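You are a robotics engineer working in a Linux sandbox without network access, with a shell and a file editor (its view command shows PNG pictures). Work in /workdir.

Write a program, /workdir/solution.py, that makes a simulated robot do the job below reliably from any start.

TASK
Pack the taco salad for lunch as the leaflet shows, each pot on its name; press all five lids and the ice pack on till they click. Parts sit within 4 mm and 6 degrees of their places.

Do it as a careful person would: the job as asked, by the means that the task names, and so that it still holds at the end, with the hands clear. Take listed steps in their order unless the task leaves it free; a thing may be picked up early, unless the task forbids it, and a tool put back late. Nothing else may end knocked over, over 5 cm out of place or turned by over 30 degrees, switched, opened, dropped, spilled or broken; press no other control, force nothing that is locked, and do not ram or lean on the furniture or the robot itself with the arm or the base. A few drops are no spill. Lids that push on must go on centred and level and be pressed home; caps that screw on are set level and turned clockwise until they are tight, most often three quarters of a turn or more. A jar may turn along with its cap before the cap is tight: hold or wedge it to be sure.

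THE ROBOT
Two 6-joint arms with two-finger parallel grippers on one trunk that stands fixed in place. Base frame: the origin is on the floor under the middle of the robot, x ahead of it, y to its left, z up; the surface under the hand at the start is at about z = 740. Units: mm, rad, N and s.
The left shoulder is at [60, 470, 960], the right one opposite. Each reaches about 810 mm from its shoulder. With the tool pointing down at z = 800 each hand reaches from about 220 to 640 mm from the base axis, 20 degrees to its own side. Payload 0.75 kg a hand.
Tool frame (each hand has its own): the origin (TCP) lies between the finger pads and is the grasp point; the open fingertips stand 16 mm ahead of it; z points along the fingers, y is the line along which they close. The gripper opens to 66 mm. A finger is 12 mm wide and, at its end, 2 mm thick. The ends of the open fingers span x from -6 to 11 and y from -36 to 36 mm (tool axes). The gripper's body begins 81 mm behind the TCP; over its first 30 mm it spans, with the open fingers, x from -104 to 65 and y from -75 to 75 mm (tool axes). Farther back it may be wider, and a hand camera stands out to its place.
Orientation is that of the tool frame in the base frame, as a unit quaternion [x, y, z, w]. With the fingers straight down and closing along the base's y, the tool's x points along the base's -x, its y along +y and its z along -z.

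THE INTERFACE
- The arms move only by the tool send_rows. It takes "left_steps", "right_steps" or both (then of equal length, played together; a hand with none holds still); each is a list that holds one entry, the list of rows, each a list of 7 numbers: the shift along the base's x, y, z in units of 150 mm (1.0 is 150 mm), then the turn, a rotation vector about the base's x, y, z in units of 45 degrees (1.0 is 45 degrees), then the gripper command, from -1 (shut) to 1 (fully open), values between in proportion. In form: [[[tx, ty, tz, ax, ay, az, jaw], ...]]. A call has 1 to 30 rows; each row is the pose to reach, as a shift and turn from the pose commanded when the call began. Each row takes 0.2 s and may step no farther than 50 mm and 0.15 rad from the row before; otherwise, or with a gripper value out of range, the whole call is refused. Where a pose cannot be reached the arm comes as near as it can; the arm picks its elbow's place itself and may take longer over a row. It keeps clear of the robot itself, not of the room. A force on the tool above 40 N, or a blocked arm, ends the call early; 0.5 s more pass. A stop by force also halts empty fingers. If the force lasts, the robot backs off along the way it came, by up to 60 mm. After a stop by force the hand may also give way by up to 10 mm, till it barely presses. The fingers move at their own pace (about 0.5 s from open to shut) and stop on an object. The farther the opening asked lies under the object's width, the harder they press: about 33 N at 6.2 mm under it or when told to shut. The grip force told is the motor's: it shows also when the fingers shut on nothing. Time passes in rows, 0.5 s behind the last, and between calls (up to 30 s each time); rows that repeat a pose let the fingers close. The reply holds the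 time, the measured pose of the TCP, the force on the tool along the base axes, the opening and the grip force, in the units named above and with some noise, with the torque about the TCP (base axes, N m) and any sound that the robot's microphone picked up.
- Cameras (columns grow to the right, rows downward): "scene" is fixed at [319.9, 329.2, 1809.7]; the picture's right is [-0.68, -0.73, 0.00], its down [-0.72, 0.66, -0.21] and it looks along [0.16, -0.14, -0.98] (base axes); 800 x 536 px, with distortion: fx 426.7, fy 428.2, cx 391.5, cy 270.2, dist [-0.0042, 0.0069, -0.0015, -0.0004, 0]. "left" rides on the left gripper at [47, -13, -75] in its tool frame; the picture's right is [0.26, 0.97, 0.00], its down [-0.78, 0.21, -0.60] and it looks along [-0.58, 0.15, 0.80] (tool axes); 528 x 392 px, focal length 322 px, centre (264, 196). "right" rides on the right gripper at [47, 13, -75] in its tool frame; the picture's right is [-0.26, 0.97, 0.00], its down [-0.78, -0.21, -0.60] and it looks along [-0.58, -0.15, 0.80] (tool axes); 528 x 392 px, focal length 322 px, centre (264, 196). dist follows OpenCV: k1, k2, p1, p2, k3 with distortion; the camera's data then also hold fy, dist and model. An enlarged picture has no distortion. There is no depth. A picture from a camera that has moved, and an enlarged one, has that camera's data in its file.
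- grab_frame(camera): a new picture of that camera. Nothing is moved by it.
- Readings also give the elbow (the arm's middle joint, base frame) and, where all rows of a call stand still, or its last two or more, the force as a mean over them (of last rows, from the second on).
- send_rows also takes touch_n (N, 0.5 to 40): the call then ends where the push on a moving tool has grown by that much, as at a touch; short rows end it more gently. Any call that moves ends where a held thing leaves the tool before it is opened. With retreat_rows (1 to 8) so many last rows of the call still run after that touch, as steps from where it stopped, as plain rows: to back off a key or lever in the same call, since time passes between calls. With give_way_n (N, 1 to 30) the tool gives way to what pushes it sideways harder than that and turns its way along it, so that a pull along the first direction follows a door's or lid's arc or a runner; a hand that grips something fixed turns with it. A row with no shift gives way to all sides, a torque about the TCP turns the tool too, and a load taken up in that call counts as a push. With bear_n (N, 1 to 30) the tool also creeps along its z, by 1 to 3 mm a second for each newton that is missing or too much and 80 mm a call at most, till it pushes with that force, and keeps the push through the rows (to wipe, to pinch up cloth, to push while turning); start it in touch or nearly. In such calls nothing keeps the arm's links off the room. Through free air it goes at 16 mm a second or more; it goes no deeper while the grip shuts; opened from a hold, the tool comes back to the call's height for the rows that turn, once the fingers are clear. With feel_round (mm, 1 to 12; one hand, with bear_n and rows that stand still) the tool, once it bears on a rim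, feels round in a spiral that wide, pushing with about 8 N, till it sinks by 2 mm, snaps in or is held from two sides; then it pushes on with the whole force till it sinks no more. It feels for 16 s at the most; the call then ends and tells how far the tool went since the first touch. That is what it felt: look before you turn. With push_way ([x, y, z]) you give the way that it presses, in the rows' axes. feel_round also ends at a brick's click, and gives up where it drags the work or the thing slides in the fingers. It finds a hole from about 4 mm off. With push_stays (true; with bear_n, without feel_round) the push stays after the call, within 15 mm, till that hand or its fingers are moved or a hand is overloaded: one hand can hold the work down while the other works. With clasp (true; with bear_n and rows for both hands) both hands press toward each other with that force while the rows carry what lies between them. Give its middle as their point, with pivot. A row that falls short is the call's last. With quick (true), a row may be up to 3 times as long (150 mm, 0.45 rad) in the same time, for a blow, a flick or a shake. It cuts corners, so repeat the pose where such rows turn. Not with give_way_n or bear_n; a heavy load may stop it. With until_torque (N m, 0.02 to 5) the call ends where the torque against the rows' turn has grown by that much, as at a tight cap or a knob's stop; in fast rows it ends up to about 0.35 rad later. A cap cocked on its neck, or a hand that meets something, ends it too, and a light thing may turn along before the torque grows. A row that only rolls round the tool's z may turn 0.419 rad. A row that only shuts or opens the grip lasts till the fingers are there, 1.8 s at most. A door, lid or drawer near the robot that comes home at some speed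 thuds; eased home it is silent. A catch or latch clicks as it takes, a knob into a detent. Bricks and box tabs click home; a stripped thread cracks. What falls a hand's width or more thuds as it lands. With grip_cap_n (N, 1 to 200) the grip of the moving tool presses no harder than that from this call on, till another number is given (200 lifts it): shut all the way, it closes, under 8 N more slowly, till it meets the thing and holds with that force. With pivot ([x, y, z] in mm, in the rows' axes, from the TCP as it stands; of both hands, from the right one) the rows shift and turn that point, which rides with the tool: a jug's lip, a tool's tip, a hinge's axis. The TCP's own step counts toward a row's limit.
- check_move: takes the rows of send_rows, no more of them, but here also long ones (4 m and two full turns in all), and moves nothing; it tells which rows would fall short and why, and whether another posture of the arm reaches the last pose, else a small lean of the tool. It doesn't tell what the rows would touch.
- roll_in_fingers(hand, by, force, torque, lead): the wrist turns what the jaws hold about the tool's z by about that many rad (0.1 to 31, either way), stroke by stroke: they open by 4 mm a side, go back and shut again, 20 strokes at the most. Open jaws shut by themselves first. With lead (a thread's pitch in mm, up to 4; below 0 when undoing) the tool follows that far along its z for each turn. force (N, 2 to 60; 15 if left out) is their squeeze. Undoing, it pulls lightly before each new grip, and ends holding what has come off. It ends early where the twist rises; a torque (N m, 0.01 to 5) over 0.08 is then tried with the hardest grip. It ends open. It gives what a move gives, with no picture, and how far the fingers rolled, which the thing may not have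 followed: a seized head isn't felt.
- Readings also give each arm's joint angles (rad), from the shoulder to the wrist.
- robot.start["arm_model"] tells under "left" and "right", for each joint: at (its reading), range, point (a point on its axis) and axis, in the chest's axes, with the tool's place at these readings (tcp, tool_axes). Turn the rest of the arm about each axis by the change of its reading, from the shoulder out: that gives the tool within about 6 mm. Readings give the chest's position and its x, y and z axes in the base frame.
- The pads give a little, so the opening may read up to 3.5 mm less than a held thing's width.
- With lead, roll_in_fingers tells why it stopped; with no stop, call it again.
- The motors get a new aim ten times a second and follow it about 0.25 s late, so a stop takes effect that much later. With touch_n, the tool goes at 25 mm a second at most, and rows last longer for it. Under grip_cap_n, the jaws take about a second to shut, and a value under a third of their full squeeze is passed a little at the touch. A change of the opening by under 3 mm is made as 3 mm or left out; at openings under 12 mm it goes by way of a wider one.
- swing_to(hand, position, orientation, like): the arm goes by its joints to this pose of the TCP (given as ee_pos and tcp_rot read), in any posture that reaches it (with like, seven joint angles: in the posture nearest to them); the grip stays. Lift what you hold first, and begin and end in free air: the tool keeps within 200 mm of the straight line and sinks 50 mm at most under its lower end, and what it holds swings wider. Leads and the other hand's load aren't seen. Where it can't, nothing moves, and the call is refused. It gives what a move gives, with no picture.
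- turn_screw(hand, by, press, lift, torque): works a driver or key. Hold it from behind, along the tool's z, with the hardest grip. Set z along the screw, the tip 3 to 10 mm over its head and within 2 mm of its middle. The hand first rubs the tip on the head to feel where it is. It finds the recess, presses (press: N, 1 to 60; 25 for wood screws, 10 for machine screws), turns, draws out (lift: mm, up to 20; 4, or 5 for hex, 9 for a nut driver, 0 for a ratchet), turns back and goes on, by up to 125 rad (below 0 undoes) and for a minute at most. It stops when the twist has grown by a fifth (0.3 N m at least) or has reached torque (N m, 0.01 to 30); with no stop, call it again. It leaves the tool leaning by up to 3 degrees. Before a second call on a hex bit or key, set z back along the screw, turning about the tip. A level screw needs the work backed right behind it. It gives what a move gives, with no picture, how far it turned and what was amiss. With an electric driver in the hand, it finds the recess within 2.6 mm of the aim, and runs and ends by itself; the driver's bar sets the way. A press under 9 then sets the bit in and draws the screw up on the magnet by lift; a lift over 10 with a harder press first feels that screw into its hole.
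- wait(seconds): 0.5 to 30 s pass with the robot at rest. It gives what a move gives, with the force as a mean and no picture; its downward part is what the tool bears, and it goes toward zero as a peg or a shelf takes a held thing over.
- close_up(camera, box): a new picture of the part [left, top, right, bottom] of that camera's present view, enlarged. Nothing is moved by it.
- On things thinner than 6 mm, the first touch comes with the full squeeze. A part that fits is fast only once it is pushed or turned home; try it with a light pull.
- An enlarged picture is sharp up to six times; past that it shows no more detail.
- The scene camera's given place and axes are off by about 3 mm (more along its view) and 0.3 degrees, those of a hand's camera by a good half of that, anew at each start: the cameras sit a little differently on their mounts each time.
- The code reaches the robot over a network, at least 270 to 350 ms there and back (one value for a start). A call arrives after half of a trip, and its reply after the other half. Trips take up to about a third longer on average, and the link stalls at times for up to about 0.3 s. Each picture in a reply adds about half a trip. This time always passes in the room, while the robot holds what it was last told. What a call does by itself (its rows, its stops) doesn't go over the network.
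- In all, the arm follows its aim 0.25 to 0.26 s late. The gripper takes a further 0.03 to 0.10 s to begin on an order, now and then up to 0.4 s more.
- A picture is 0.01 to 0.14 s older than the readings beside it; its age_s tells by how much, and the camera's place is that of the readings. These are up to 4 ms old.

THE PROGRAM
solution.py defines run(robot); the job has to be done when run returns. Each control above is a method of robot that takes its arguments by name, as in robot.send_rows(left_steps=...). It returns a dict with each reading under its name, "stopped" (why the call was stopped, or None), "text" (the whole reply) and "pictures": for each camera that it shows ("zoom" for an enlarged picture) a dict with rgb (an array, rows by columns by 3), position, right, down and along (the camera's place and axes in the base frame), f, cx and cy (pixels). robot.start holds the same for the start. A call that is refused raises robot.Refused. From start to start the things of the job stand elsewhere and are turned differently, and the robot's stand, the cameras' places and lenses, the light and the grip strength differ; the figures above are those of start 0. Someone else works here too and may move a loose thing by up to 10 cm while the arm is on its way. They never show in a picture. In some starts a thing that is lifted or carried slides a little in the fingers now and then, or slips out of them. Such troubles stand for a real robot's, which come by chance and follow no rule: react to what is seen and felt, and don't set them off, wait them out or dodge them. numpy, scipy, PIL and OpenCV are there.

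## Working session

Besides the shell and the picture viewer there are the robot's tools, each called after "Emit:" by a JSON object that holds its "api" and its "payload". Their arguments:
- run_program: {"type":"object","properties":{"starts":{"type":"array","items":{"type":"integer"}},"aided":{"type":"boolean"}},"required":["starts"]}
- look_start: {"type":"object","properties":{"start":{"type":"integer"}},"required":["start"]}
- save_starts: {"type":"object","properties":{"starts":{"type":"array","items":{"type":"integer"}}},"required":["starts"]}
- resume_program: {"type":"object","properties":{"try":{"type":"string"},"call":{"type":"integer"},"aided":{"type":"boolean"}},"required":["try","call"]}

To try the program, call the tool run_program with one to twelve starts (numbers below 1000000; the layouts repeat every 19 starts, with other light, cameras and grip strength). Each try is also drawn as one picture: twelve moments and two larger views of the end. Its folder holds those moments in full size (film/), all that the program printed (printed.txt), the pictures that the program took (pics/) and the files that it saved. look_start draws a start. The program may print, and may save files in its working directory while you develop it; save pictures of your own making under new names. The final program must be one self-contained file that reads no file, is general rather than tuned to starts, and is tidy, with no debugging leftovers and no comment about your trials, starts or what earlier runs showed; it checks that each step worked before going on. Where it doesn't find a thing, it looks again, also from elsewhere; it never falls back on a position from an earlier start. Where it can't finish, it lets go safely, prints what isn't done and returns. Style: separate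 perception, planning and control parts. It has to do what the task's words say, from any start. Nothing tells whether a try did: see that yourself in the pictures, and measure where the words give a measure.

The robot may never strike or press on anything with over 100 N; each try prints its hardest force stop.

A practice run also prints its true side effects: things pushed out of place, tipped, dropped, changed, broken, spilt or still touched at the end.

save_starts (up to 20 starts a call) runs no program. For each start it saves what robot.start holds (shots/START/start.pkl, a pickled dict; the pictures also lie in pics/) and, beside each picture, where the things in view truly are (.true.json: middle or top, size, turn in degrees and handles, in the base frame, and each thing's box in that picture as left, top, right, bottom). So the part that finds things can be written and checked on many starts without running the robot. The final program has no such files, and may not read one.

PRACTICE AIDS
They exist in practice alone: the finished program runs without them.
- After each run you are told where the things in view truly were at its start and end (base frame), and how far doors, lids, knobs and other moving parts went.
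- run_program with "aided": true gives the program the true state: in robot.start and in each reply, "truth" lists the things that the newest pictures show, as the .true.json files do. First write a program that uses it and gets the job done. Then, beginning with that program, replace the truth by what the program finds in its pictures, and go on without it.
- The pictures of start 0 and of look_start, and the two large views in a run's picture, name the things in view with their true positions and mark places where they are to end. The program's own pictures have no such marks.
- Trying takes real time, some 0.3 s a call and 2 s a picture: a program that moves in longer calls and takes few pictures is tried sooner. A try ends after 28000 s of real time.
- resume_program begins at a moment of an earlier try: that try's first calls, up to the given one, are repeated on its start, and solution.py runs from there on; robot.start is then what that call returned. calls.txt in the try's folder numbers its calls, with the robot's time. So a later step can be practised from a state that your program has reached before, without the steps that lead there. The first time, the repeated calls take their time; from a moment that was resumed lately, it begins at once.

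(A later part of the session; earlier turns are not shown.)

```bash
cd /workdir && cat src/10_geometry.py src/20_shapes.py
```

```text
import itertools
from dataclasses import dataclass, field, replace

import cv2
import numpy as np
from scipy.ndimage import maximum_filter1d
from scipy.spatial.transform import Rotation


class Trouble(Exception):
    """A step went wrong in a way that may be mended by looking again and repeating it."""


# =====================================================================================================
# Geometry. Poses are 4 x 4 matrices, in mm and rad.
# =====================================================================================================

X, Y, Z = np.eye(3)
DEG = np.pi / 180


def turn(vector):
    """The rotation matrix of a rotation vector."""
    return cv2.Rodrigues(np.asarray(vector, float))[0]


def turn_vector(matrix):
    return Rotation.from_matrix(matrix).as_rotvec()


def pose_of(position=(0, 0, 0), rotation=np.eye(3)):
    pose = np.eye(4)
    pose[:3, :3], pose[:3, 3] = rotation, position
    return pose


def flat_pose(position, yaw=0.0):
    return pose_of(position, turn(Z * yaw))


def inverse(pose):
    return pose_of(-pose[:3, :3].T @ pose[:3, 3], pose[:3, :3].T)


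def carry(pose, points):
    return np.asarray(points, float) @ pose[:3, :3].T + pose[:3, 3]


def nudged(pose, step):
    """The pose shifted by step[:3] and turned about its own origin by step[3:], in the outer axes."""
    return pose_of(pose[:3, 3] + step[:3], turn(step[3:]) @ pose[:3, :3])


def step_between(first, second):
    return np.r_[second[:3, 3] - first[:3, 3], turn_vector(second[:3, :3] @ first[:3, :3].T)]


def raised(pose, height):
    return pose_of(pose[:3, 3] + Z * height, pose[:3, :3])


def yaw_of(pose):
    return np.arctan2(pose[1, 0] - pose[0, 1], pose[0, 0] + pose[1, 1])


def tilt_of(pose):
    return np.arccos(np.clip(pose[2, 2], -1, 1))


def levelled(pose):
    return flat_pose(pose[:3, 3], yaw_of(pose))


def apart(first, second):
    """The horizontal distance between two poses."""
    return np.linalg.norm(first[:2, 3] - second[:2, 3])


def unit(vectors):
    return vectors / np.maximum(np.linalg.norm(vectors, axis=-1, keepdims=True), 1e-9)


def wrapped(angle, period=2 * np.pi):
    return (angle + period / 2) % period - period / 2


def angle_about(axis, first, second):
    """The turn about the axis that takes the first vector nearest to the second."""
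    return np.arctan2(axis @ np.cross(first, second), first @ second - (axis @ first) * (axis @ second))


def angle_between(first, second):
    return np.arccos(np.clip(unit(first) @ unit(second), -1, 1))


def orthonormal(matrix):
    left, _, right = np.linalg.svd(np.asarray(matrix, float))
    return left @ right


def hand_rotation(heading, lean):
    """Fingers down, closing across the heading and leaning toward it, with the camera behind them."""
    return turn(Z * heading) @ turn(-Y * lean) @ np.diag([-1.0, 1, -1])


def spread_of(sideways, height, tilt, yaw):
    """The covariance of a pose step, from standard deviations in mm and degrees."""
    return np.diag(np.square([sideways, sideways, height, tilt * DEG, tilt * DEG, yaw * DEG]))


def outline(half_x, half_y, radius, z, centre=(0, 0), spacing=4.0):
    """Points and outward normals round a level rounded rectangle; a circle if all three sizes agree."""
    core = np.array([half_x - radius, half_y - radius])
    points, normals = [], []
    for quarter, signs in enumerate([(1, 1), (-1, 1), (-1, -1), (1, -1)]):
        corner = core * signs
        count = int(round(radius * np.pi / 2 / spacing))
        for angle in (quarter + (np.arange(count) + 0.5) / max(count, 1)) * np.pi / 2:
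            normals.append([np.cos(angle), np.sin(angle)])
            points.append(corner + radius * np.array(normals[-1]))
        normal = np.round([np.cos((quarter + 1) * np.pi / 2), np.sin((quarter + 1) * np.pi / 2)])
        length = 2 * core[quarter % 2]
        count = int(round(length / spacing))
        for share in (np.arange(count) + 0.5) / max(count, 1):
            normals.append(normal)
            points.append(corner + radius * normal + share * length * np.array([-normal[1], normal[0]]))
    points = np.array(points) + centre
    return np.c_[points, np.full(len(points), z)], np.c_[normals, np.zeros(len(points))]


# =====================================================================================================
# The parts and the hand: their sizes and the edges that a camera sees of them.
# A part's frame lies in the middle of its underside, with x along its length.
# =====================================================================================================

TABLE = 740.0
HAND_CAMERA = {
    'left': pose_of([47, -12.6, -75], orthonormal([[0.2569, -0.7759, -0.5761], [0.9664, 0.2061, 0.1534], [0, -0.5962, 0.8028]])),
    'right': pose_of([47, 12.6, -75], orthonormal([[-0.2569, -0.7759, -0.5761], [0.9664, -0.2061, -0.1534], [0, -0.5962, 0.8028]])),
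}
FINGER_END = np.array([3.5, 0, 16.0])       # the middle between the fingertips, in the tool frame


@dataclass
class Edges:
    """Points on an edge. The sign tells whether the channel rises or falls outward (0: either); with a
    width the edge is a thin line, and the sign tells whether it is light or dark."""
    points: np.ndarray
    outward: np.ndarray
    along: np.ndarray
    channel: str
    sign: int
    contrast: float
    width: float = 0.0

    def where(self, keep):
        return replace(self, points=self.points[keep], outward=self.outward[keep], along=self.along[keep])


def level_edges(contour, keep, *look):
    points, outward = contour
    keep = np.broadcast_to(keep, len(points))
    return Edges(points[keep], outward[keep], np.cross(Z, outward[keep]), *look)


def straight_edges(start, end, outward, count, *look):
    start, end = np.array(start, float), np.array(end, float)
    points = start + (end - start) * ((np.arange(count) + 0.5) / count)[:, None]
    return Edges(points, np.tile(outward, (count, 1)), np.tile(unit(end - start), (count, 1)), *look)


def facing(contour, eye):
    """The cosine between a wall's outward normal and the way to the eye."""
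    return np.sum(unit(eye - contour[0]) * contour[1], 1)


def side_edges(radius, low, high, eye, count, *look):
    """The two sides of an upright cylinder, as the eye sees them."""
    distance = np.hypot(*eye[:2])
    if distance < 1.3 * radius:
        return []
    angles = np.arctan2(eye[1], eye[0]) + np.arccos(radius / distance) * np.array([1, -1])
    return [straight_edges(radius * normal + Z * low, radius * normal + Z * high, normal, count, *look)
            for normal in np.c_[np.cos(angles), np.sin(angles), [0, 0]]]


def rounded_edges(half, height, radius, centre, eye, *look):
    """The outline of a box with rounded edges, as the eye sees it."""
    edges = []
    for z, up in ((height - radius, 1), (radius, -1)):
        points, outward = outline(half[0] - radius, half[1] - radius, 0, z, centre, 3)
        grazing = unit(np.cross(np.cross(Z, outward), eye - points))
        grazing *= np.sign(np.sum(grazing * outward, 1))[:, None]
        edges.append(level_edges((points + radius * grazing, outward), up * grazing[:, 2] > 0, *look))
    return edges


def finger_hulls(opening):
    hulls = []
    for side in (1, -1):
        blade = [[x, y, z] for z, xs, thick in ((16, (-2, 9), 2.5), (-44, (-14, 22), 25)) for x in xs for y in (0, thick)]
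        carriage = [[x, y, z] for x, z in ((21, -38), (21, -55), (-20, -38), (-20, -55), (12, -29)) for y in (3, 65)]
        hulls += [(np.array(hull) + Y * opening / 2) * [1, side, 1] for hull in (blade, carriage)]
    return hulls


class Fingers:
    """The open fingers, in the tool frame."""

    def __init__(self, opening):
        self.half = opening / 2

    def edges(self, eye):
        edges = []
        for side in (1, -1):
            y = side * self.half
            edges += [straight_edges([-1.45, y, 16], [8.4, y, 16], -side * Y, 6, 'light', 1, 20),
                      straight_edges([-1.45, y, 16], [-9.85, y, -24], -X - side * Y, 14, 'light', 1, 20),
                      straight_edges([8.4, y + side * 1.3, 16], [16.6, y + side * 18.15, -24], X + Z, 14, 'light', 1, 20)]
        return edges


def box_distance(points, half, corner, height, centre=(0, 0), wall=None):
    """The signed distance from an upright box with rounded corners, or from its wall alone."""
    beyond = np.abs(points[..., :2] - centre) - half + corner
    sideways = np.linalg.norm(np.maximum(beyond, 0), axis=-1) + np.minimum(beyond.max(-1), 0) - corner
    if wall:
        sideways = np.abs(sideways + wall / 2) - wall / 2
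    above = points[..., 2] - height
    return np.hypot(np.maximum(sideways, 0), np.maximum(above, 0)) + np.minimum(np.maximum(sideways, above), 0)


class Shape:
    """A part, bounded by a rounded box."""
    half = (0.0, 0.0)
    corner = 0.0
    height = 0.0
    turns = (0.0, np.pi)            # the turns about z that leave it looking the same

    def contour(self, z, inset=0.0, spacing=5.0):
        return outline(self.half[0] - inset, self.half[1] - inset, max(self.corner - inset, 0), z, spacing=spacing)

    def distance(self, points):
        return box_distance(points, self.half, self.corner, self.height)

    def hulls(self, pose):
        return [carry(pose, np.vstack([self.contour(z, spacing=8)[0] for z in (0, self.height)]))]

    def silhouette(self, eye, *look, spacing=5.0):
        """The outline against the background: the top edge on the far side, the bottom one on the near."""
        top, bottom = self.contour(self.height, spacing=spacing), self.contour(0, spacing=spacing)
        return [level_edges(top, facing(top, eye) < 0, *look), level_edges(bottom, facing(bottom, eye) > 0.1, *look)]


class Holder(Shape):
    """The labels read along x."""
    half, corner, height = (95.5, 75.5), 10.5, 2.2
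    wells = np.array([[-55, 42], [55, 42], [-55, -42], [55, -42]], float)
    ring_inner, ring_outer, ring_top = 23.5, 26.9, 11.6
    label_half, label_shift, label_z = (21.2, 7.8), 3.0, 2.8
    bar_half, bar_top = (19.0, 5.7), 19.0
    post_x, post_half, cradle_floor, post_top = 22.0, (3.0, 10.5), 30.0, 37.5

    def edges(self, eye):
        edges = self.silhouette(eye, 'light', 1, 12, spacing=7)
        for well in self.wells:
            label = outline(*self.label_half, 0, self.label_z, well + [0, self.label_shift])
            over_ring = label[0] + (eye - label[0]) * (self.ring_top - self.label_z) / (eye[2] - self.label_z)
            open_view = np.linalg.norm(over_ring[:, :2] - well, axis=1) < self.ring_inner - 1
            inner = outline(*[self.ring_inner] * 3, self.ring_top, well, 7)
            outer = outline(*[self.ring_outer] * 3, self.ring_top, well, 7)
            foot = outline(*[self.ring_outer] * 3, self.height, well, 7)
            edges += [level_edges(label, open_view, 'light', -1, 25),
                      level_edges(inner, facing(inner, eye) < -0.2, 'light', 1, 4),
                      level_edges(outer, facing(outer, eye) > 0.2, 'light', -1, 4),
                      level_edges(foot, facing(foot, eye) > 0.2, 'light', 1, 4)]
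        return edges

    def distance(self, points):
        folded = np.concatenate([np.abs(points[..., :2]), points[..., 2:]], -1)
        return np.min([super().distance(points), box_distance(points, self.bar_half, 0, self.bar_top),
                       box_distance(folded, self.post_half, 0, self.post_top, (self.post_x, 0)),
                       box_distance(folded, [self.ring_outer] * 2, self.ring_outer, self.ring_top, self.wells[1])], 0)


class TubLid(Shape):
    half, corner, height = (104.0, 84.0), 13.3, 11.1
    frame_half, frame_corner, frame_wall, frame_top = (58.45, 26.65), 7.5, 3.0, 21.2

    def frame(self, z, inset=0.0):
        return outline(self.frame_half[0] - inset, self.frame_half[1] - inset, self.frame_corner - inset, z)

    def edges(self, eye):
        top = self.contour(self.height)
        edges = self.silhouette(eye, 'orange', -1, 15)
        edges.append(level_edges(top, facing(top, eye) > 0.2, 'light', -1, 6))
        for z, sign in ((self.frame_top, -1), (self.height, 1)):
            outer, inner = self.frame(z), self.frame(z, self.frame_wall)
            edges += [level_edges(outer, facing(outer, eye) > 0.2, 'light', sign, 5),
                      level_edges(inner, facing(inner, eye) < -0.2, 'light', -sign, 5)]
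        return edges

    def distance(self, points):
        frame = box_distance(points, self.frame_half, self.frame_corner, self.frame_top, wall=self.frame_wall)
        return np.minimum(super().distance(points), frame)


class PotLid(Shape):
    half, corner, height = (26.65, 26.65), 26.65, 11.9
    turns = np.arange(24) * np.pi / 12

    def edges(self, eye):
        top, bottom = self.contour(self.height, spacing=2.5), self.contour(0, spacing=4)
        return [level_edges(top, True, 'blue', -1, 15),
                level_edges(bottom, facing(bottom, eye) > 0.25, 'light', 0, 10)]


class Pot(Shape):
    half, corner, height = (23.0, 23.0), 23.0, 41.6
    turns = PotLid.turns
    wall = 1.4

    def edges(self, eye):
        rim, foot = self.contour(self.height, self.wall / 2, 2.5), self.contour(0.8, spacing=2.5)
        return [level_edges(rim, True, 'blue', 1, 3, self.wall),
                level_edges(foot, facing(foot, eye) > 0.05, 'blue', -1, 6),
                *side_edges(self.half[0], 3, self.height - 3, eye, 10, 'blue', -1, 6)]


class IcePack(Shape):
    half, corner, height = (55.0, 23.0), 5.0, 22.6

    def edges(self, eye):
        return rounded_edges(self.half, self.height, self.corner, (0, 0), eye, 'clear', -1, 15)


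class Fork(Shape):
    """The tines point along x."""
    half, corner, height = (68.0, 11.0), 2.8, 11.3
    turns = (0.0,)
    handle_half, handle_middle = (47.0, 5.5), (-20.5, 0)
    head_half, head_middle, head_top = (20.0, 11.0), (48.0, 0), 3.0

    def edges(self, eye):
        handle = rounded_edges(self.handle_half, self.height, self.corner, self.handle_middle, eye, 'teal', -1, 15)
        edges = [edge.where(edge.points[:, 0] < 23) for edge in handle]
        for side in (1, -1):
            z = self.head_top / 2 if side * eye[1] > self.half[1] else self.head_top
            corners = np.array([[29.5, 5.7, z], [38, 11, z], [46, 11, z], [66, 10, z]]) * [1, side, 1]
            edges += [straight_edges(start, end, side * Y, 5, 'teal', -1, 15) for start, end in zip(corners, corners[1:])]
        return edges

    def distance(self, points):
        return np.minimum(box_distance(points, self.handle_half, 0, self.height, self.handle_middle),
                          box_distance(points, self.head_half, 0, self.head_top, self.head_middle))

    def hulls(self, pose):
        boxes = (self.handle_half, self.handle_middle, self.height), (self.head_half, self.head_middle, self.head_top)
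        return [carry(pose, np.vstack([outline(*half, 0, z, middle)[0] for z in (0, top)])) for half, middle, top in boxes]


class Tub(Shape):
    half, corner, height = (100.0, 80.0), 11.5, 89.7
    wall = 2.0
    ledge = 40.0                    # the height at which the holder rests

    def edges(self, eye):
        rim, middle, foot = self.contour(self.height), self.contour(self.height, self.wall / 2), self.contour(0)
        return [level_edges(rim, facing(rim, eye) < -0.1, 'blue', 0, 5),
                level_edges(middle, facing(middle, eye) > 0, 'blue', 1, 5, self.wall),
                level_edges(foot, facing(foot, eye) > 0.1, 'blue', -1, 12)]

    def distance(self, points):
        return box_distance(points, self.half, self.corner, self.height, wall=self.wall)

    def hulls(self, pose):
        return []


class Board(Shape):
    corner, height = 12.0, 7.0

    def __init__(self, half):
        self.half = half

    def edges(self, eye):
        return self.silhouette(eye, 'light', 0, 5, spacing=8)


class Group(Shape):
    """Parts that may hide one another, and others that may hide them, as (shape, pose in the group's frame)."""

    def __init__(self, members, bystanders=()):
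        self.members, self.bystanders = members, list(bystanders)

    def edges(self, eye):
        edges = []
        for index, (shape, pose) in enumerate(self.members):
            others = self.members[:index] + self.members[index + 1:] + self.bystanders
            for edge in shape.edges(carry(inverse(pose), eye)):
                points = carry(pose, edge.points)
                rays = points[:, None] + unit(eye - points)[:, None] * np.arange(2, 60, 4)[:, None]
                seen = np.ones(len(points), bool)
                for other, place in others:
                    seen &= other.distance(carry(inverse(place), rays)).min(1) > 0
                edges.append(replace(edge, points=points, outward=edge.outward @ pose[:3, :3].T,
                                     along=edge.along @ pose[:3, :3].T).where(seen))
        return edges


@dataclass(eq=False)
class Part:
    """A thing of the job. Once it is packed, its pose is kept in the frame of the part that it sits on."""
    name: str
    shape: Shape
    local: np.ndarray = None
    base: 'Part' = None

    @property
    def pose(self):
        return self.local if self.base is None else self.base.pose @ self.local

    @pose.setter
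    def pose(self, pose):
        self.local = pose if self.base is None else inverse(self.base.pose) @ pose

    def move_with_base(self, pose):
        if self.base is None:
            self.local = pose
        else:
            self.base.move_with_base(pose @ inverse(self.local))

    def rest_on(self, base):
        pose = self.pose
        self.base = base
        self.pose = pose

    def rides_on(self, other):
        return self is other or (self.base is not None and self.base.rides_on(other))

    def distance(self, points):
        return self.shape.distance(carry(inverse(self.pose), points))
```

```bash
cd /workdir && cat src/30_fitting.py src/40_finding.py src/45_sight.py
```

```text
# =====================================================================================================
# Perception: pictures, and fitting a part's edges to them
# =====================================================================================================

CHANNELS = {
    'light': lambda r, g, b: (r + g + b) / 3,
    'blue': lambda r, g, b: b,
    'clear': lambda r, g, b: 200 * (b - r) / (r + b + 20),
    'orange': lambda r, g, b: 400 * (r - g) / (r + g + 20),
    'teal': lambda r, g, b: 200 * (g - r) / (r + g + 20),
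    'leaf': lambda r, g, b: 200 * (g - b) / (g + b + 20) + 400 * (g - r) / (r + g + 20),
}


class Picture:
    """An undistorted picture with its camera's pose, and the hulls that are known to block its view."""

    def __init__(self, shot, pose=None):
        self.rgb = np.asarray(shot['rgb'])
        if pose is None:
            pose = pose_of(shot['position'], orthonormal(np.transpose([shot['right'], shot['down'], shot['along']])))
        self.pose = pose
        self.focal = shot['f']
        self.centre = np.array([shot['cx'], shot['cy']]) - 0.5
        self.blocked = np.zeros(self.rgb.shape[:2], np.uint8)
        self._channels = {}

    def channel(self, name):
        if name not in self._channels:
            smooth = cv2.GaussianBlur(self.rgb.astype(np.float32), (0, 0), 0.7)
            self._channels[name] = CHANNELS[name](*cv2.split(smooth))
        return self._channels[name]

    def project(self, points):
        local = (points - self.pose[:3, 3]) @ self.pose[:3, :3]
        return self.focal * local[..., :2] / np.maximum(local[..., 2:], 2.0) + self.centre

    def mask_of(self, hulls, margin):
        """The blocked pixels, with those of these hulls (arrays of points) and a margin in mm round them."""
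        mask = self.blocked.copy()
        for hull in hulls:
            depth = (hull - self.pose[:3, 3]) @ self.pose[:3, 2]
            if depth.max() > 10:
                polygon = cv2.convexHull(np.clip(self.project(hull), -2e4, 2e4).astype(np.int32))
                cv2.fillConvexPoly(mask, polygon, 1)
                cv2.polylines(mask, [polygon], True, 1, int(2 * margin * self.focal / depth.max()) + 3)
        return mask

    def shows(self, pixels, mask):
        height, width = mask.shape
        inside = np.all((pixels > 2) & (pixels < [width - 3, height - 3]), axis=-1)
        columns, rows = np.moveaxis(np.where(inside[..., None], pixels, 0).astype(int), -1, 0)
        return inside & (mask[rows, columns] == 0)


def sample(image, pixels):
    pixels = pixels.astype(np.float32)
    return cv2.remap(image, pixels[..., 0], pixels[..., 1], cv2.INTER_LINEAR, borderMode=cv2.BORDER_REPLICATE)


@dataclass
class Fit:
    """A pose found in a picture, what the picture says about it, and how well the edges bear it out."""
    pose: np.ndarray
    information: np.ndarray = field(default_factory=lambda: np.zeros((6, 6)))
    found: int = 0
    sought: int = 0

    @property
    def support(self):
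        return self.found / max(self.sought, 1)


def edge_responses(picture, shape, pose, mask, offsets):
    """For each visible edge point: the edge's strength at these pixel offsets across it, and how a pose
    step moves it across."""
    eye = carry(inverse(pose), picture.pose[:3, 3])
    responses, slopes = [np.zeros((0, len(offsets)))], [np.zeros((0, 6))]
    for edges in shape.edges(eye):
        points = carry(pose, edges.points)
        pixels = picture.project(points)
        seen = picture.shows(pixels, mask) & ((points - picture.pose[:3, 3]) @ picture.pose[:3, 2] > 20)
        if not seen.any():
            continue
        points, pixels = points[seen], pixels[seen]
        gain = np.stack([picture.project(points + 0.1 * axis) - pixels for axis in (X, Y, Z)], -1) * 10
        along = unit(np.einsum('nij,nj->ni', gain, edges.along[seen] @ pose[:3, :3].T))
        across = along[:, ::-1] * [1, -1]
        outward = np.einsum('ni,nij,nj->n', across, gain, edges.outward[seen] @ pose[:3, :3].T)
        across *= np.where(outward < 0, -1, 1)[:, None]
        slope = np.einsum('ni,nij->nj', across, gain)
        line = pixels[:, None] + offsets[:, None] * across[:, None]
        image = picture.channel(edges.channel)

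        def level(shift):
            shifted = line + np.reshape(shift, (-1, 1, 1)) * across[:, None]
            return sum(sample(image, shifted + k * along[:, None]) for k in (-2, -1, 0, 1, 2)) / 5

        if edges.width:
            gap = edges.width * np.linalg.norm(slope, axis=1) / 2 + 1.5
            response = level(0.0) - (level(gap) + level(-gap)) / 2
        else:
            response = level(1.0) - level(-1.0)
        response = response * edges.sign if edges.sign else np.abs(response)
        responses.append(np.where(picture.shows(line, mask), response / edges.contrast, 0))
        slopes.append(np.c_[slope, np.cross(points - pose[:3, 3], slope)])
    return np.vstack(responses), np.vstack(slopes)


def search_step(response, slopes, offsets, start, spread):
    """The pose step that puts most edge points on edges, by a narrowing random search."""
    random = np.random.default_rng(0)
    merit = np.clip(response, 0, None)
    merit = merit / (merit + 1)
    stiffness = np.linalg.inv(spread)
    rows = np.arange(len(merit))
    steps = np.vstack([np.zeros(6), start + random.normal(size=(1500, 6)) @ np.linalg.cholesky(spread).T])
    for slack in (5, 3, 2, 1, 0):
        wide = maximum_filter1d(merit, 2 * slack + 1) + maximum_filter1d(merit, slack | 1)
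        wide[:, [0, -1]] = 0
        columns = np.clip(np.rint(steps @ slopes.T - offsets[0]), 0, len(offsets) - 1).astype(int)
        score = wide[rows, columns].mean(1) - 0.004 * np.sum((steps - start) @ stiffness * (steps - start), 1)
        best = steps[np.argsort(-score)[:25]]
        near = np.linalg.inv(slopes.T @ slopes / len(slopes) / (0.4 * slack + 0.2) ** 2 + 4 * stiffness)
        steps = np.vstack([best, np.repeat(best, 30, 0) + random.normal(size=(750, 6)) @ np.linalg.cholesky(near).T])
    return best[0]


def fit_pose(picture, shape, guess, spread, hulls=(), margin=1.5):
    """Fit the shape's edges to the picture, starting from a guess with this covariance."""
    mask = picture.mask_of(hulls, margin)
    pose = guess
    for reach in (36, 12):
        offsets = np.arange(-reach, reach + 1.0)
        response, slopes = edge_responses(picture, shape, pose, mask, offsets)
        if len(slopes) < 8:
            return Fit(guess)
        pose = nudged(pose, search_step(response, slopes, offsets, step_between(pose, guess), spread))
    stiffness = np.linalg.inv(spread)
    offsets = np.arange(-3.5, 3.6, 0.5)
    for tolerance in (1.5, 1.0, 0.7):
        response, slopes = edge_responses(picture, shape, pose, mask, offsets)
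        if len(slopes) < 8:
            return Fit(guess)
        peaks = 1 + np.argmax((response * np.exp(-(offsets / (3 * tolerance)) ** 2))[:, 1:-1], 1)
        before, peak, after = (response[np.arange(len(peaks)), peaks + k] for k in (-1, 0, 1))
        shifts = offsets[peaks] + 0.5 * np.clip((before - after) / np.minimum(2 * (before + after) - 4 * peak, -1e-6), -1, 1)
        strength = np.where(peak > 0.5, np.minimum(peak, 1.5) / 1.5, 0)
        home, step = step_between(pose, guess), np.zeros(6)
        for _ in range(6):
            misses = shifts - slopes @ step
            weights = strength / (1 + (misses / tolerance) ** 2) ** 2
            information = slopes.T @ (slopes * weights[:, None])
            step = np.linalg.solve(information + stiffness, slopes.T @ (weights * shifts) + stiffness @ home)
        pose = nudged(pose, step)
    return Fit(pose, information, int(np.sum((np.abs(misses) < 1.2) & (peak > 0.7))), len(misses))


# =====================================================================================================
# Perception: finding the parts on the table
# =====================================================================================================

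WORK_AREA = np.array([[200.0, -520], [880, 600]])
LOOKING_DOWN = np.array([[0, -1.0, 0], [-1, 0, 0], [0, 0, -1]])


def view_from_above(pictures, area, z, scale):
    """Pictures from one place, joined and turned as if the camera had looked straight down on this area;
    a pixel spans `scale` mm at the height z."""
    eye = pictures[0].pose[:3, 3]
    x, y = np.meshgrid(*(np.arange(high, low, -scale) for low, high in area.T), indexing='ij')
    points = np.dstack([x, y, np.full_like(x, z)])
    rgb, blocked = np.zeros(points.shape, np.uint8), np.ones(x.shape, np.uint8)
    for picture in pictures:
        pixels = picture.project(points)
        shown = picture.shows(pixels, picture.blocked) & ((points - eye) @ picture.pose[:3, 2] > 10)
        rgb[shown], blocked[shown] = sample(picture.rgb, pixels)[shown], 0
    cy, cx = (area[1] - eye[:2]) / scale + 0.5
    view = Picture(dict(rgb=rgb, f=(eye[2] - z) / scale, cx=cx, cy=cy), pose_of(eye, LOOKING_DOWN))
    view.blocked = blocked
    return view


def scan_table(robot, scale=0.8):
    """A sharp view of the whole work area, made of enlarged pictures from the scene camera."""
    whole = Picture(robot.grab_frame(camera='scene')['pictures']['scene'])
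    size = np.array(whole.rgb.shape[1::-1])
    grid = np.array(list(itertools.product(*np.linspace(*WORK_AREA, 15).T, [TABLE])))
    pixels = np.clip(whole.project(grid), 0, size)
    zoom = np.linalg.norm(whole.pose[:3, 3] - grid.mean(0)) / whole.focal / scale
    tile = size / np.clip(zoom, 1, 5)
    low, span = pixels.min(0), np.maximum(np.ptp(pixels, axis=0) - tile, 0)
    counts = np.ceil(span / (0.94 * tile)).astype(int) + 1
    pictures = []
    for corner in itertools.product(*map(np.linspace, low, low + span, counts)):
        corner = np.minimum(corner, size - tile)
        if np.any(np.all((pixels >= corner) & (pixels <= corner + tile), 1)):
            box = [int(value) for value in np.r_[corner, corner + tile]]
            pictures.append(Picture(robot.close_up(camera='scene', box=box)['pictures']['zoom']))
    return view_from_above(pictures, WORK_AREA, TABLE, scale)


# =====================================================================================================
# Perception: measuring with the hand cameras
# =====================================================================================================

ROUGH, FAIR, FINE = 7.0, 2.5, 0.8       # how well a part's place is known beforehand, mm


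def doubt_about(shape, sideways, height, tilt):
    """The covariance of a part's pose; a round part has no turn to find."""
    yaw = 0.01 if len(shape.turns) > 2 else sideways / shape.half[0] / DEG
    return spread_of(sideways, height, tilt, yaw)


def calibrate_mount(arm):
    """Find where the camera sits on the hand, from the open fingers in its picture."""
    picture = Picture(arm.robot.grab_frame(camera=arm.side)['pictures'][arm.side], HAND_CAMERA[arm.side])
    fit = fit_pose(picture, Fingers(arm.opening), np.eye(4), spread_of(2, 2, 0.25, 0.25))
    if fit.support > 0.6:
        arm.mount = inverse(fit.pose) @ HAND_CAMERA[arm.side]
    return fit.support > 0.6


def calibrate_readings(arm, part):
    """Learn the arm's reading error from a large part that lies flat on the table."""
    known = spread_of(2, 0.3, 0.05, 0.5)
    spread = arm.error.spread_at(arm.joints, part.pose[:3, 3]) + known
    picture = arm.photograph()
    fit = max((fit_pose(picture, part.shape, part.pose @ flat_pose([0, 0, 0], yaw), spread) for yaw in part.shape.turns),
              key=lambda fit: fit.found)
    good = fit.support > 0.7 and fit.found > 80
    if good:
        turns = [part.pose @ flat_pose([0, 0, 0], yaw) for yaw in part.shape.turns]
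        arm.error.learn(arm.joints, fit, min(turns, key=lambda pose: -pose[:3, 0] @ fit.pose[:3, 0]), known)
    return good


def load_hulls(arm):
    return [] if arm.load is None else arm.load.shape.hulls(arm.pose @ arm.held)


def outward_shape(part, parts):
    """What is seen of a part: itself, or for the holder also all that sits on it."""
    if not isinstance(part.shape, Holder):
        return part.shape
    return Group([(other.shape, inverse(part.pose) @ other.pose) for other in parts if other.rides_on(part)])


def measure(arm, picture, part, parts, doubt, loose=False):
    """Correct the part's pose from the picture; return whether it was seen there.
    A loose part may lie aslant or at another height than was thought."""
    shape = outward_shape(part, parts)
    if part.base is not None and not isinstance(part.shape, Holder) and not isinstance(part.shape, TubLid):
        shape = Group([(part.shape, np.eye(4))], [(other.shape, inverse(part.pose) @ other.pose) for other in parts
                                                  if other is not part and other.base is not None])
    hulls = load_hulls(arm)
    level = doubt_about(part.shape, doubt, 4 if loose else min(doubt, 2), 0.25)
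    fit = fit_pose(picture, shape, levelled(part.pose), level, hulls)
    if loose:
        aslant = fit_pose(picture, shape, part.pose, doubt_about(part.shape, doubt, 4, 8), hulls)
        if tilt_of(aslant.pose) > 2.5 * DEG and aslant.support > fit.support + 0.03:
            fit = aslant
    if fit.support < 0.6 or fit.found < 20:
        return False
    if loose:
        part.pose = fit.pose
    else:
        part.move_with_base(fit.pose)
    return True


def measure_load(arm, picture):
    """Correct the pose of the part in the hand; return whether it was seen there."""
    shape, pose = arm.load.shape, arm.pose
    fits = []
    for sideways, tilt in ((1.5, 1.5), (5, 7)):
        fits.append(fit_pose(picture, shape, pose @ arm.held, doubt_about(shape, sideways, sideways, tilt)))
        if fits[-1].support > 0.8:
            break
    fit = max(fits, key=lambda fit: fit.support)
    if fit.support < 0.5 or fit.found < 10:
        return False
    arm.held = inverse(pose) @ fit.pose
    return True
```

```bash
cd /workdir && cat src/50_control.py
```

```text
# =====================================================================================================
# Control: kinematics, the error of the readings, and motion that allows for the joints' friction
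# =====================================================================================================

JOINTS = [0, 1, 3, 4, 5, 6]         # the entries of the joint readings that move
FULL_OPENING = 66.0
JOINT_PLAY = np.array([3.3, 14, 8.5, 2, 6.5, 3]) / 1000     # how far a joint trails its command, rad
JOINT_STIFFNESS = np.array([250, 350, 300, 80, 120, 40]) * 1000.0   # N mm / rad
ENCODER_STEP = 0.0015
JOINT_MARGIN = np.array([0.12, 0.035, 0.12, 0.12, 0.12, 0.2])
LEAST_BEND = 0.38                   # of the elbow
LEAST_WRIST_BEND = 0.12


class Chain:
    """Forward and inverse kinematics of an arm, from the robot's own model of it."""

    def __init__(self, model, chest):
        self.home = np.array(model['at'])[JOINTS]
        self.limits = np.array(model['range'])[JOINTS]
        self.points = carry(chest, model['point'])[JOINTS]
        self.axes = unit(np.array(model['axis'])[JOINTS] @ chest[:3, :3].T)
        self.tool = chest @ pose_of(model['tcp'], orthonormal(np.transpose(model['tool_axes'])))
        self.shoulder = self.points[1]

    def links(self, joints):
        link = np.eye(4)
        for point, axis, angle in zip(self.points, self.axes, joints - self.home):
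            rotation = turn(axis * angle)
            link = link @ pose_of(point - rotation @ point, rotation)
            yield link

    def forward(self, joints):
        return list(self.links(joints))[-1] @ self.tool

    def jacobian(self, joints):
        links = list(self.links(joints))
        tip = (links[-1] @ self.tool)[:3, 3]
        axes = np.array([link[:3, :3] @ axis for link, axis in zip(links, self.axes)])
        points = np.array([carry(link, point) for link, point in zip(links, self.points)])
        return np.c_[np.cross(axes, tip - points), axes].T

    def solve(self, pose):
        """The elbow-up joint angles of a pose, or None if it is beyond the arm's length."""
        axes = self.axes
        upper, fore = self.points[2] - self.shoulder, self.points[4] - self.points[2]
        motion = pose @ inverse(self.tool)
        wrist = carry(motion, self.points[4]) - self.shoulder
        cosine = (wrist @ wrist - upper @ upper - fore @ fore) / (2 * np.linalg.norm(upper) * np.linalg.norm(fore))
        if abs(cosine) >= 1:
            return None
        change = np.zeros(6)
        change[0] = angle_about(axes[0], upper + fore, wrist)
        change[2] = np.arccos(cosine) - angle_between(upper, fore)
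        waist, elbow = turn(axes[0] * change[0]), turn(axes[2] * change[2])
        change[1] = angle_about(axes[1], upper + elbow @ fore, waist.T @ wrist)
        rest = (waist @ turn(axes[1] * change[1]) @ elbow).T @ motion[:3, :3]
        forearm, hand = axes[3] * np.sign(axes[3] @ fore), axes[5] * np.sign(axes[5] @ self.tool[:3, 2])
        change[4] = angle_between(forearm, rest @ hand) - angle_between(forearm, hand)
        pitch = turn(axes[4] * change[4])
        change[3] = angle_about(axes[3], pitch @ hand, rest @ hand)
        change[5] = turn_vector((turn(axes[3] * change[3]) @ pitch).T @ rest) @ axes[5]
        return wrapped(self.home + change)

    def comfortable(self, joints):
        """Whether these angles keep clear of the joints' ends and of the singular postures."""
        return bool(joints is not None and np.all(joints > self.limits[:, 0] + JOINT_MARGIN)
                    and np.all(joints < self.limits[:, 1] - JOINT_MARGIN)
                    and joints[2] > LEAST_BEND and joints[4] > LEAST_WRIST_BEND and abs(joints[3]) < 1.45)


class ReadingError:
    """How the hand truly stands against its readings, learnt from pictures by a Kalman filter.

    The parameters: a shift in the base frame, a shift in the tool frame, offsets of the six joints, and
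    further offsets of the joints that only turn the hand.
    """

    def __init__(self, chain):
        self.chain = chain
        self.values = np.zeros(18)
        self.spread = np.diag(np.square(np.r_[4, 4, 4, 2, 2, 2, np.full(6, 0.6 * DEG),
                                              np.array([0.3, 0.5, 0.5, 4, 4, 5]) * DEG]))

    def step(self, joints, values=None):
        """The pose step from the read pose of the hand to the true one."""
        values = self.values if values is None else values
        read = self.chain.forward(joints)
        position = self.chain.forward(joints + values[6:12])[:3, 3] + values[:3] + read[:3, :3] @ values[3:6]
        return step_between(read, pose_of(position, self.chain.forward(joints + values[6:12] + values[12:])[:3, :3]))

    def effect(self, joints, point):
        """How each parameter moves something that rides with the hand at this point."""
        base = self.step(joints)
        slopes = np.transpose([(self.step(joints, self.values + 1e-4 * axis) - base) / 1e-4 for axis in np.eye(18)])
        lever = point - self.chain.forward(joints)[:3, 3]
        slopes[:3] += np.cross(slopes[3:].T, lever).T
        return slopes

    def spread_at(self, joints, point):
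        slopes = self.effect(joints, point)
        return slopes @ self.spread @ slopes.T + spread_of(0.5, 0.4, 0.15, 0.15)

    def learn(self, joints, fit, truth, truth_spread):
        """Update from a part that was seen at fit.pose and is known to stand at the truth."""
        slopes = self.effect(joints, fit.pose[:3, 3])
        noise = np.linalg.inv(fit.information + np.linalg.inv(spread_of(50, 50, 30, 30)))
        noise = 2 * noise + truth_spread + spread_of(0.5, 0.4, 0.15, 0.15)
        gain = self.spread @ slopes.T @ np.linalg.inv(slopes @ self.spread @ slopes.T + noise)
        self.values = self.values + gain @ step_between(fit.pose, truth)
        self.spread = self.spread - gain @ slopes @ self.spread
        self.spread = (self.spread + self.spread.T) / 2


class Friction:
    """Each joint comes to rest at command + bias - play * direction; both are tracked as the arm moves."""

    def __init__(self):
        self.state = np.c_[[0, 0.015, 0, 0, 0, 0], JOINT_PLAY]
        self.spread = np.array([np.diag([0.01 ** 2, (0.3 * play + 0.001) ** 2]) for play in JOINT_PLAY])

    def lead(self, directions):
        """How far the command has to be ahead of the joints for them to move in these directions."""
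        return self.state[:, 1] * directions - self.state[:, 0]

    def learn(self, lags, directions, slid, travel):
        for joint, (lag, direction) in enumerate(zip(lags, directions)):
            self.spread[joint] += np.diag([0.0004 ** 2 + (0.015 * travel) ** 2, 0.0001 ** 2])
            bias, play = self.state[joint]
            if not slid[joint]:
                if abs(lag - bias) <= play:
                    continue
                direction = np.sign(bias - lag)
            slope = np.array([1.0, -direction])
            gain = self.spread[joint] @ slope / (slope @ self.spread[joint] @ slope + 0.0015 ** 2)
            self.state[joint] += gain * (lag - slope @ self.state[joint])
            self.state[joint, 1] = np.clip(self.state[joint, 1], 0.3 * JOINT_PLAY[joint], 3 * JOINT_PLAY[joint])
            self.spread[joint] -= np.outer(gain, slope @ self.spread[joint])


class Arm:
    """One arm. All poses given to it or asked of it are true poses of the hand, as far as they are known."""

    def __init__(self, robot, side):
        self.robot, self.side = robot, side
        start = robot.start
        self.chain = Chain(start['arm_model'][side], pose_of(start['chest position'], np.transpose(start['chest axes'])))
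        self.error = ReadingError(self.chain)
        self.friction = Friction()
        self.mount = HAND_CAMERA[side]
        self.jaw = FULL_OPENING
        self.load = self.held = None        # the part in the hand, and its pose in the hand's frame
        self.clicks = 0
        self.parked = False
        self.take(start)
        self.command = self.reading

    def take(self, reply):
        def value(name):
            return reply[f'{self.side}_{name}']

        self.reading = pose_of(value('ee_pos'), Rotation.from_quat(value('tcp_rot')).as_matrix())
        solved = self.chain.solve(self.reading)
        read = np.array(value('joint angles'))[JOINTS]
        self.joints = solved if solved is not None and np.abs(solved - read).max() < 0.02 else read
        self.opening = value('gripper_width')
        self.force = np.array(reply.get(f'{self.side}_mean force', value('force')))
        self.clicks += 'click' in reply['text']

    @property
    def pose(self):
        return nudged(self.reading, self.error.step(self.joints))

    def joints_for(self, pose, rounds=3):
        """The joint readings at which the hand truly has this pose, or None."""
        joints = self.chain.solve(pose)
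        if joints is None:
            joints = self.chain.solve(pose_of(0.85 * pose[:3, 3] + 0.15 * self.chain.shoulder, pose[:3, :3]))
        for _ in range(rounds):
            if joints is not None:
                joints = self.chain.solve(nudged(pose, -self.error.step(joints)))
        return joints

    def strain(self, pose):
        """How awkward the pose is for this arm; infinite if it is out of reach."""
        joints = self.joints_for(pose, 1)
        if not self.chain.comfortable(joints):
            return np.inf
        return (max(0.8 - joints[2], 0) / 0.25) ** 2 + (max(0.5 - joints[4], 0) / 0.2) ** 2 + (joints[5] / 2.5) ** 2

    def within_reach(self, pose):
        """The pose, drawn toward the shoulder or pushed away from it as little as it takes to reach it."""
        inward = unit((self.chain.shoulder - pose[:3, 3]) * [1, 1, 0])
        for shift in sorted(np.arange(-120, 160, 4), key=abs):
            shifted = pose_of(pose[:3, 3] + shift * inward, pose[:3, :3])
            if self.strain(shifted) < np.inf:
                return shifted
        raise Trouble(f'the {self.side} arm cannot take that pose')

    def photograph(self):
        """A picture from the hand camera, with the fingers masked."""
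        picture = Picture(self.robot.grab_frame(camera=self.side)['pictures'][self.side], self.pose @ self.mount)
        picture.blocked = picture.mask_of([carry(self.pose, hull) for hull in finger_hulls(self.opening)], 1.0)
        return picture

    def play(self, commands, **options):
        """Send these commanded poses as rows, splitting steps that are too long for one."""
        poses, last = [], self.command
        for pose in commands:
            step = step_between(last, pose)
            count = int(max(np.linalg.norm(step[:3]) / 48, np.linalg.norm(step[3:]) / 0.145)) + 1
            poses += [nudged(last, step * (k + 1) / count) for k in range(count)]
            last = pose
        jaw = float(np.clip(2 * self.jaw / FULL_OPENING - 1, -1, 1))
        self.parked = False
        for batch in np.array_split(poses, len(poses) // 25 + 1):
            steps = [step_between(self.command, pose) / np.repeat([150, 45 * DEG], 3) for pose in batch]
            reply = self.robot.send_rows(**{f'{self.side}_steps': [[[*map(float, step), jaw] for step in steps]]}, **options)
            self.take(reply)
            self.command = batch[-1]
            if reply['stopped'] or 'out of reach' in reply['text']:
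                self.command = self.chain.forward(self.joints + self.friction.lead(0))
                self.friction.spread[:, 0, 0] += 0.02 ** 2
                raise Trouble(f'the {self.side} arm stopped: {reply["stopped"] or "out of reach"}')

    def follow(self, path, free=True):
        """Move the joints along this path, leading each by its friction, and leave them at rest.
        A move through free air also teaches the friction."""
        start = anchor = self.joints
        commands, directions = [], np.zeros(6)
        for joints in path:
            moving = np.abs(joints - anchor) > 0.5 * ENCODER_STEP
            directions = np.where(moving, np.sign(joints - anchor), directions)
            anchor = np.where(moving, joints, anchor)
            commands.append(joints + self.friction.lead(directions))
        resting = path[-1] + self.friction.lead(0.3 * directions)
        self.play([self.chain.forward(joints) for joints in commands + [commands[-1]] * 2 + [resting] * 2])
        if free:
            slid = (directions != 0) & (np.abs(self.joints - start) > 1.5 * ENCODER_STEP)
            self.friction.learn(self.joints - commands[-1], directions, slid, np.abs(path[-1] - start)[:3].max())

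    def path_to(self, poses):
        path = [self.joints_for(pose) for pose in poses]
        if any(joints is None or np.any(np.clip(joints, *self.chain.limits.T) != joints) or joints[2] < 0.25 for joints in path):
            raise Trouble(f'the {self.side} arm cannot reach that far')
        return path

    def line(self, goal, pace=15.0, free=True):
        """Move straight to the goal, by about `pace` mm a row."""
        start = self.pose
        step = step_between(start, goal)
        count = int(max(np.linalg.norm(step[:3]), 200 * np.linalg.norm(step[3:])) / pace) + 1
        self.follow(self.path_to([nudged(start, step * (k + 1) / count) for k in range(count)]), free)

    def travel(self, goal):
        """Swing round the shoulder to the goal, no lower than the straight way there."""
        start, first, last = self.pose, self.joints, self.path_to([goal])[0]
        length = max(np.linalg.norm(goal[:3, 3] - start[:3, 3]) / 28, np.abs(last - first).max() / 0.1)
        path = []
        for share in (1 - np.cos(np.linspace(0, np.pi, int(1.3 * length) + 3)[1:-1])) / 2:
            joints = first + share * (last - first)
            height = nudged(self.chain.forward(joints), self.error.step(joints))[2, 3]
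            sag = start[2, 3] + share * (goal[2, 3] - start[2, 3]) - height
            lifted = self.chain.solve(raised(self.chain.forward(joints), max(sag, 0)))
            path.append(lifted if self.chain.comfortable(lifted) and np.abs(lifted - joints).max() < 0.3 else joints)
        self.follow(path + [last])

    def settle(self, goal, tolerance=0.8, point=FINGER_END, tries=4):
        """Go to the goal and correct till this point of the hand is within the tolerance (mm) sideways."""
        for _ in range(tries):
            miss = carry(goal, point) - carry(self.pose, point)
            turned = np.linalg.norm(step_between(self.pose, goal)[3:])
            if np.linalg.norm(miss * [1, 1, 0.5]) < tolerance and turned < tolerance * 0.8 * DEG:
                break
            self.line(goal, pace=10)

    def lower(self, goal, stride=6.0):
        """Go down to the goal in short moves till something stops the hand; return the height left."""
        while True:
            left = max(self.pose[2, 3] - goal[2, 3] - stride, 0)
            self.line(raised(goal, left), pace=4, free=False)
            short = self.pose[2, 3] - goal[2, 3]
            if left == 0 or short - left > 0.5 * stride:
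                return short

    def push(self, over, force):
        """Press straight down with this force, while the hand keeps its place over that pose."""
        joints = self.path_to([raised(over, self.pose[2, 3] - over[2, 3])])[0]
        jacobian = self.chain.jacobian(joints)
        sinking = np.linalg.solve(jacobian, np.r_[-Z, 0, 0, 0])
        torques = jacobian.T @ np.r_[-force * Z, np.cross(over[:3, :3] @ FINGER_END, -force * Z)]
        lead = self.friction.lead(np.clip(sinking / 0.0005, -1, 1))
        self.play([self.chain.forward(joints + lead + torques / JOINT_STIFFNESS)] * 4)

    def set_jaw(self, opening, squeeze=200):
        if opening != self.jaw:
            self.jaw = opening
            self.play([self.command] * 4, grip_cap_n=squeeze)

    def park_pose(self):
        return pose_of(self.chain.shoulder + [215, 30 * np.sign(self.chain.shoulder[1]), 70], hand_rotation(0, 0))

    def park(self):
        """Swing out to the arm's own side, clear of the table. This also makes the command known again."""
        pose, like = self.park_pose(), np.zeros(7)
        like[JOINTS] = self.chain.solve(pose)
        self.take(self.robot.swing_to(hand=self.side, position=pose[:3, 3].tolist(), like=like.tolist(),
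                                      orientation=Rotation.from_matrix(pose[:3, :3]).as_quat().tolist()))
        self.command, self.parked = pose, True
        self.friction.spread[:, 0, 0] += 0.005 ** 2
```

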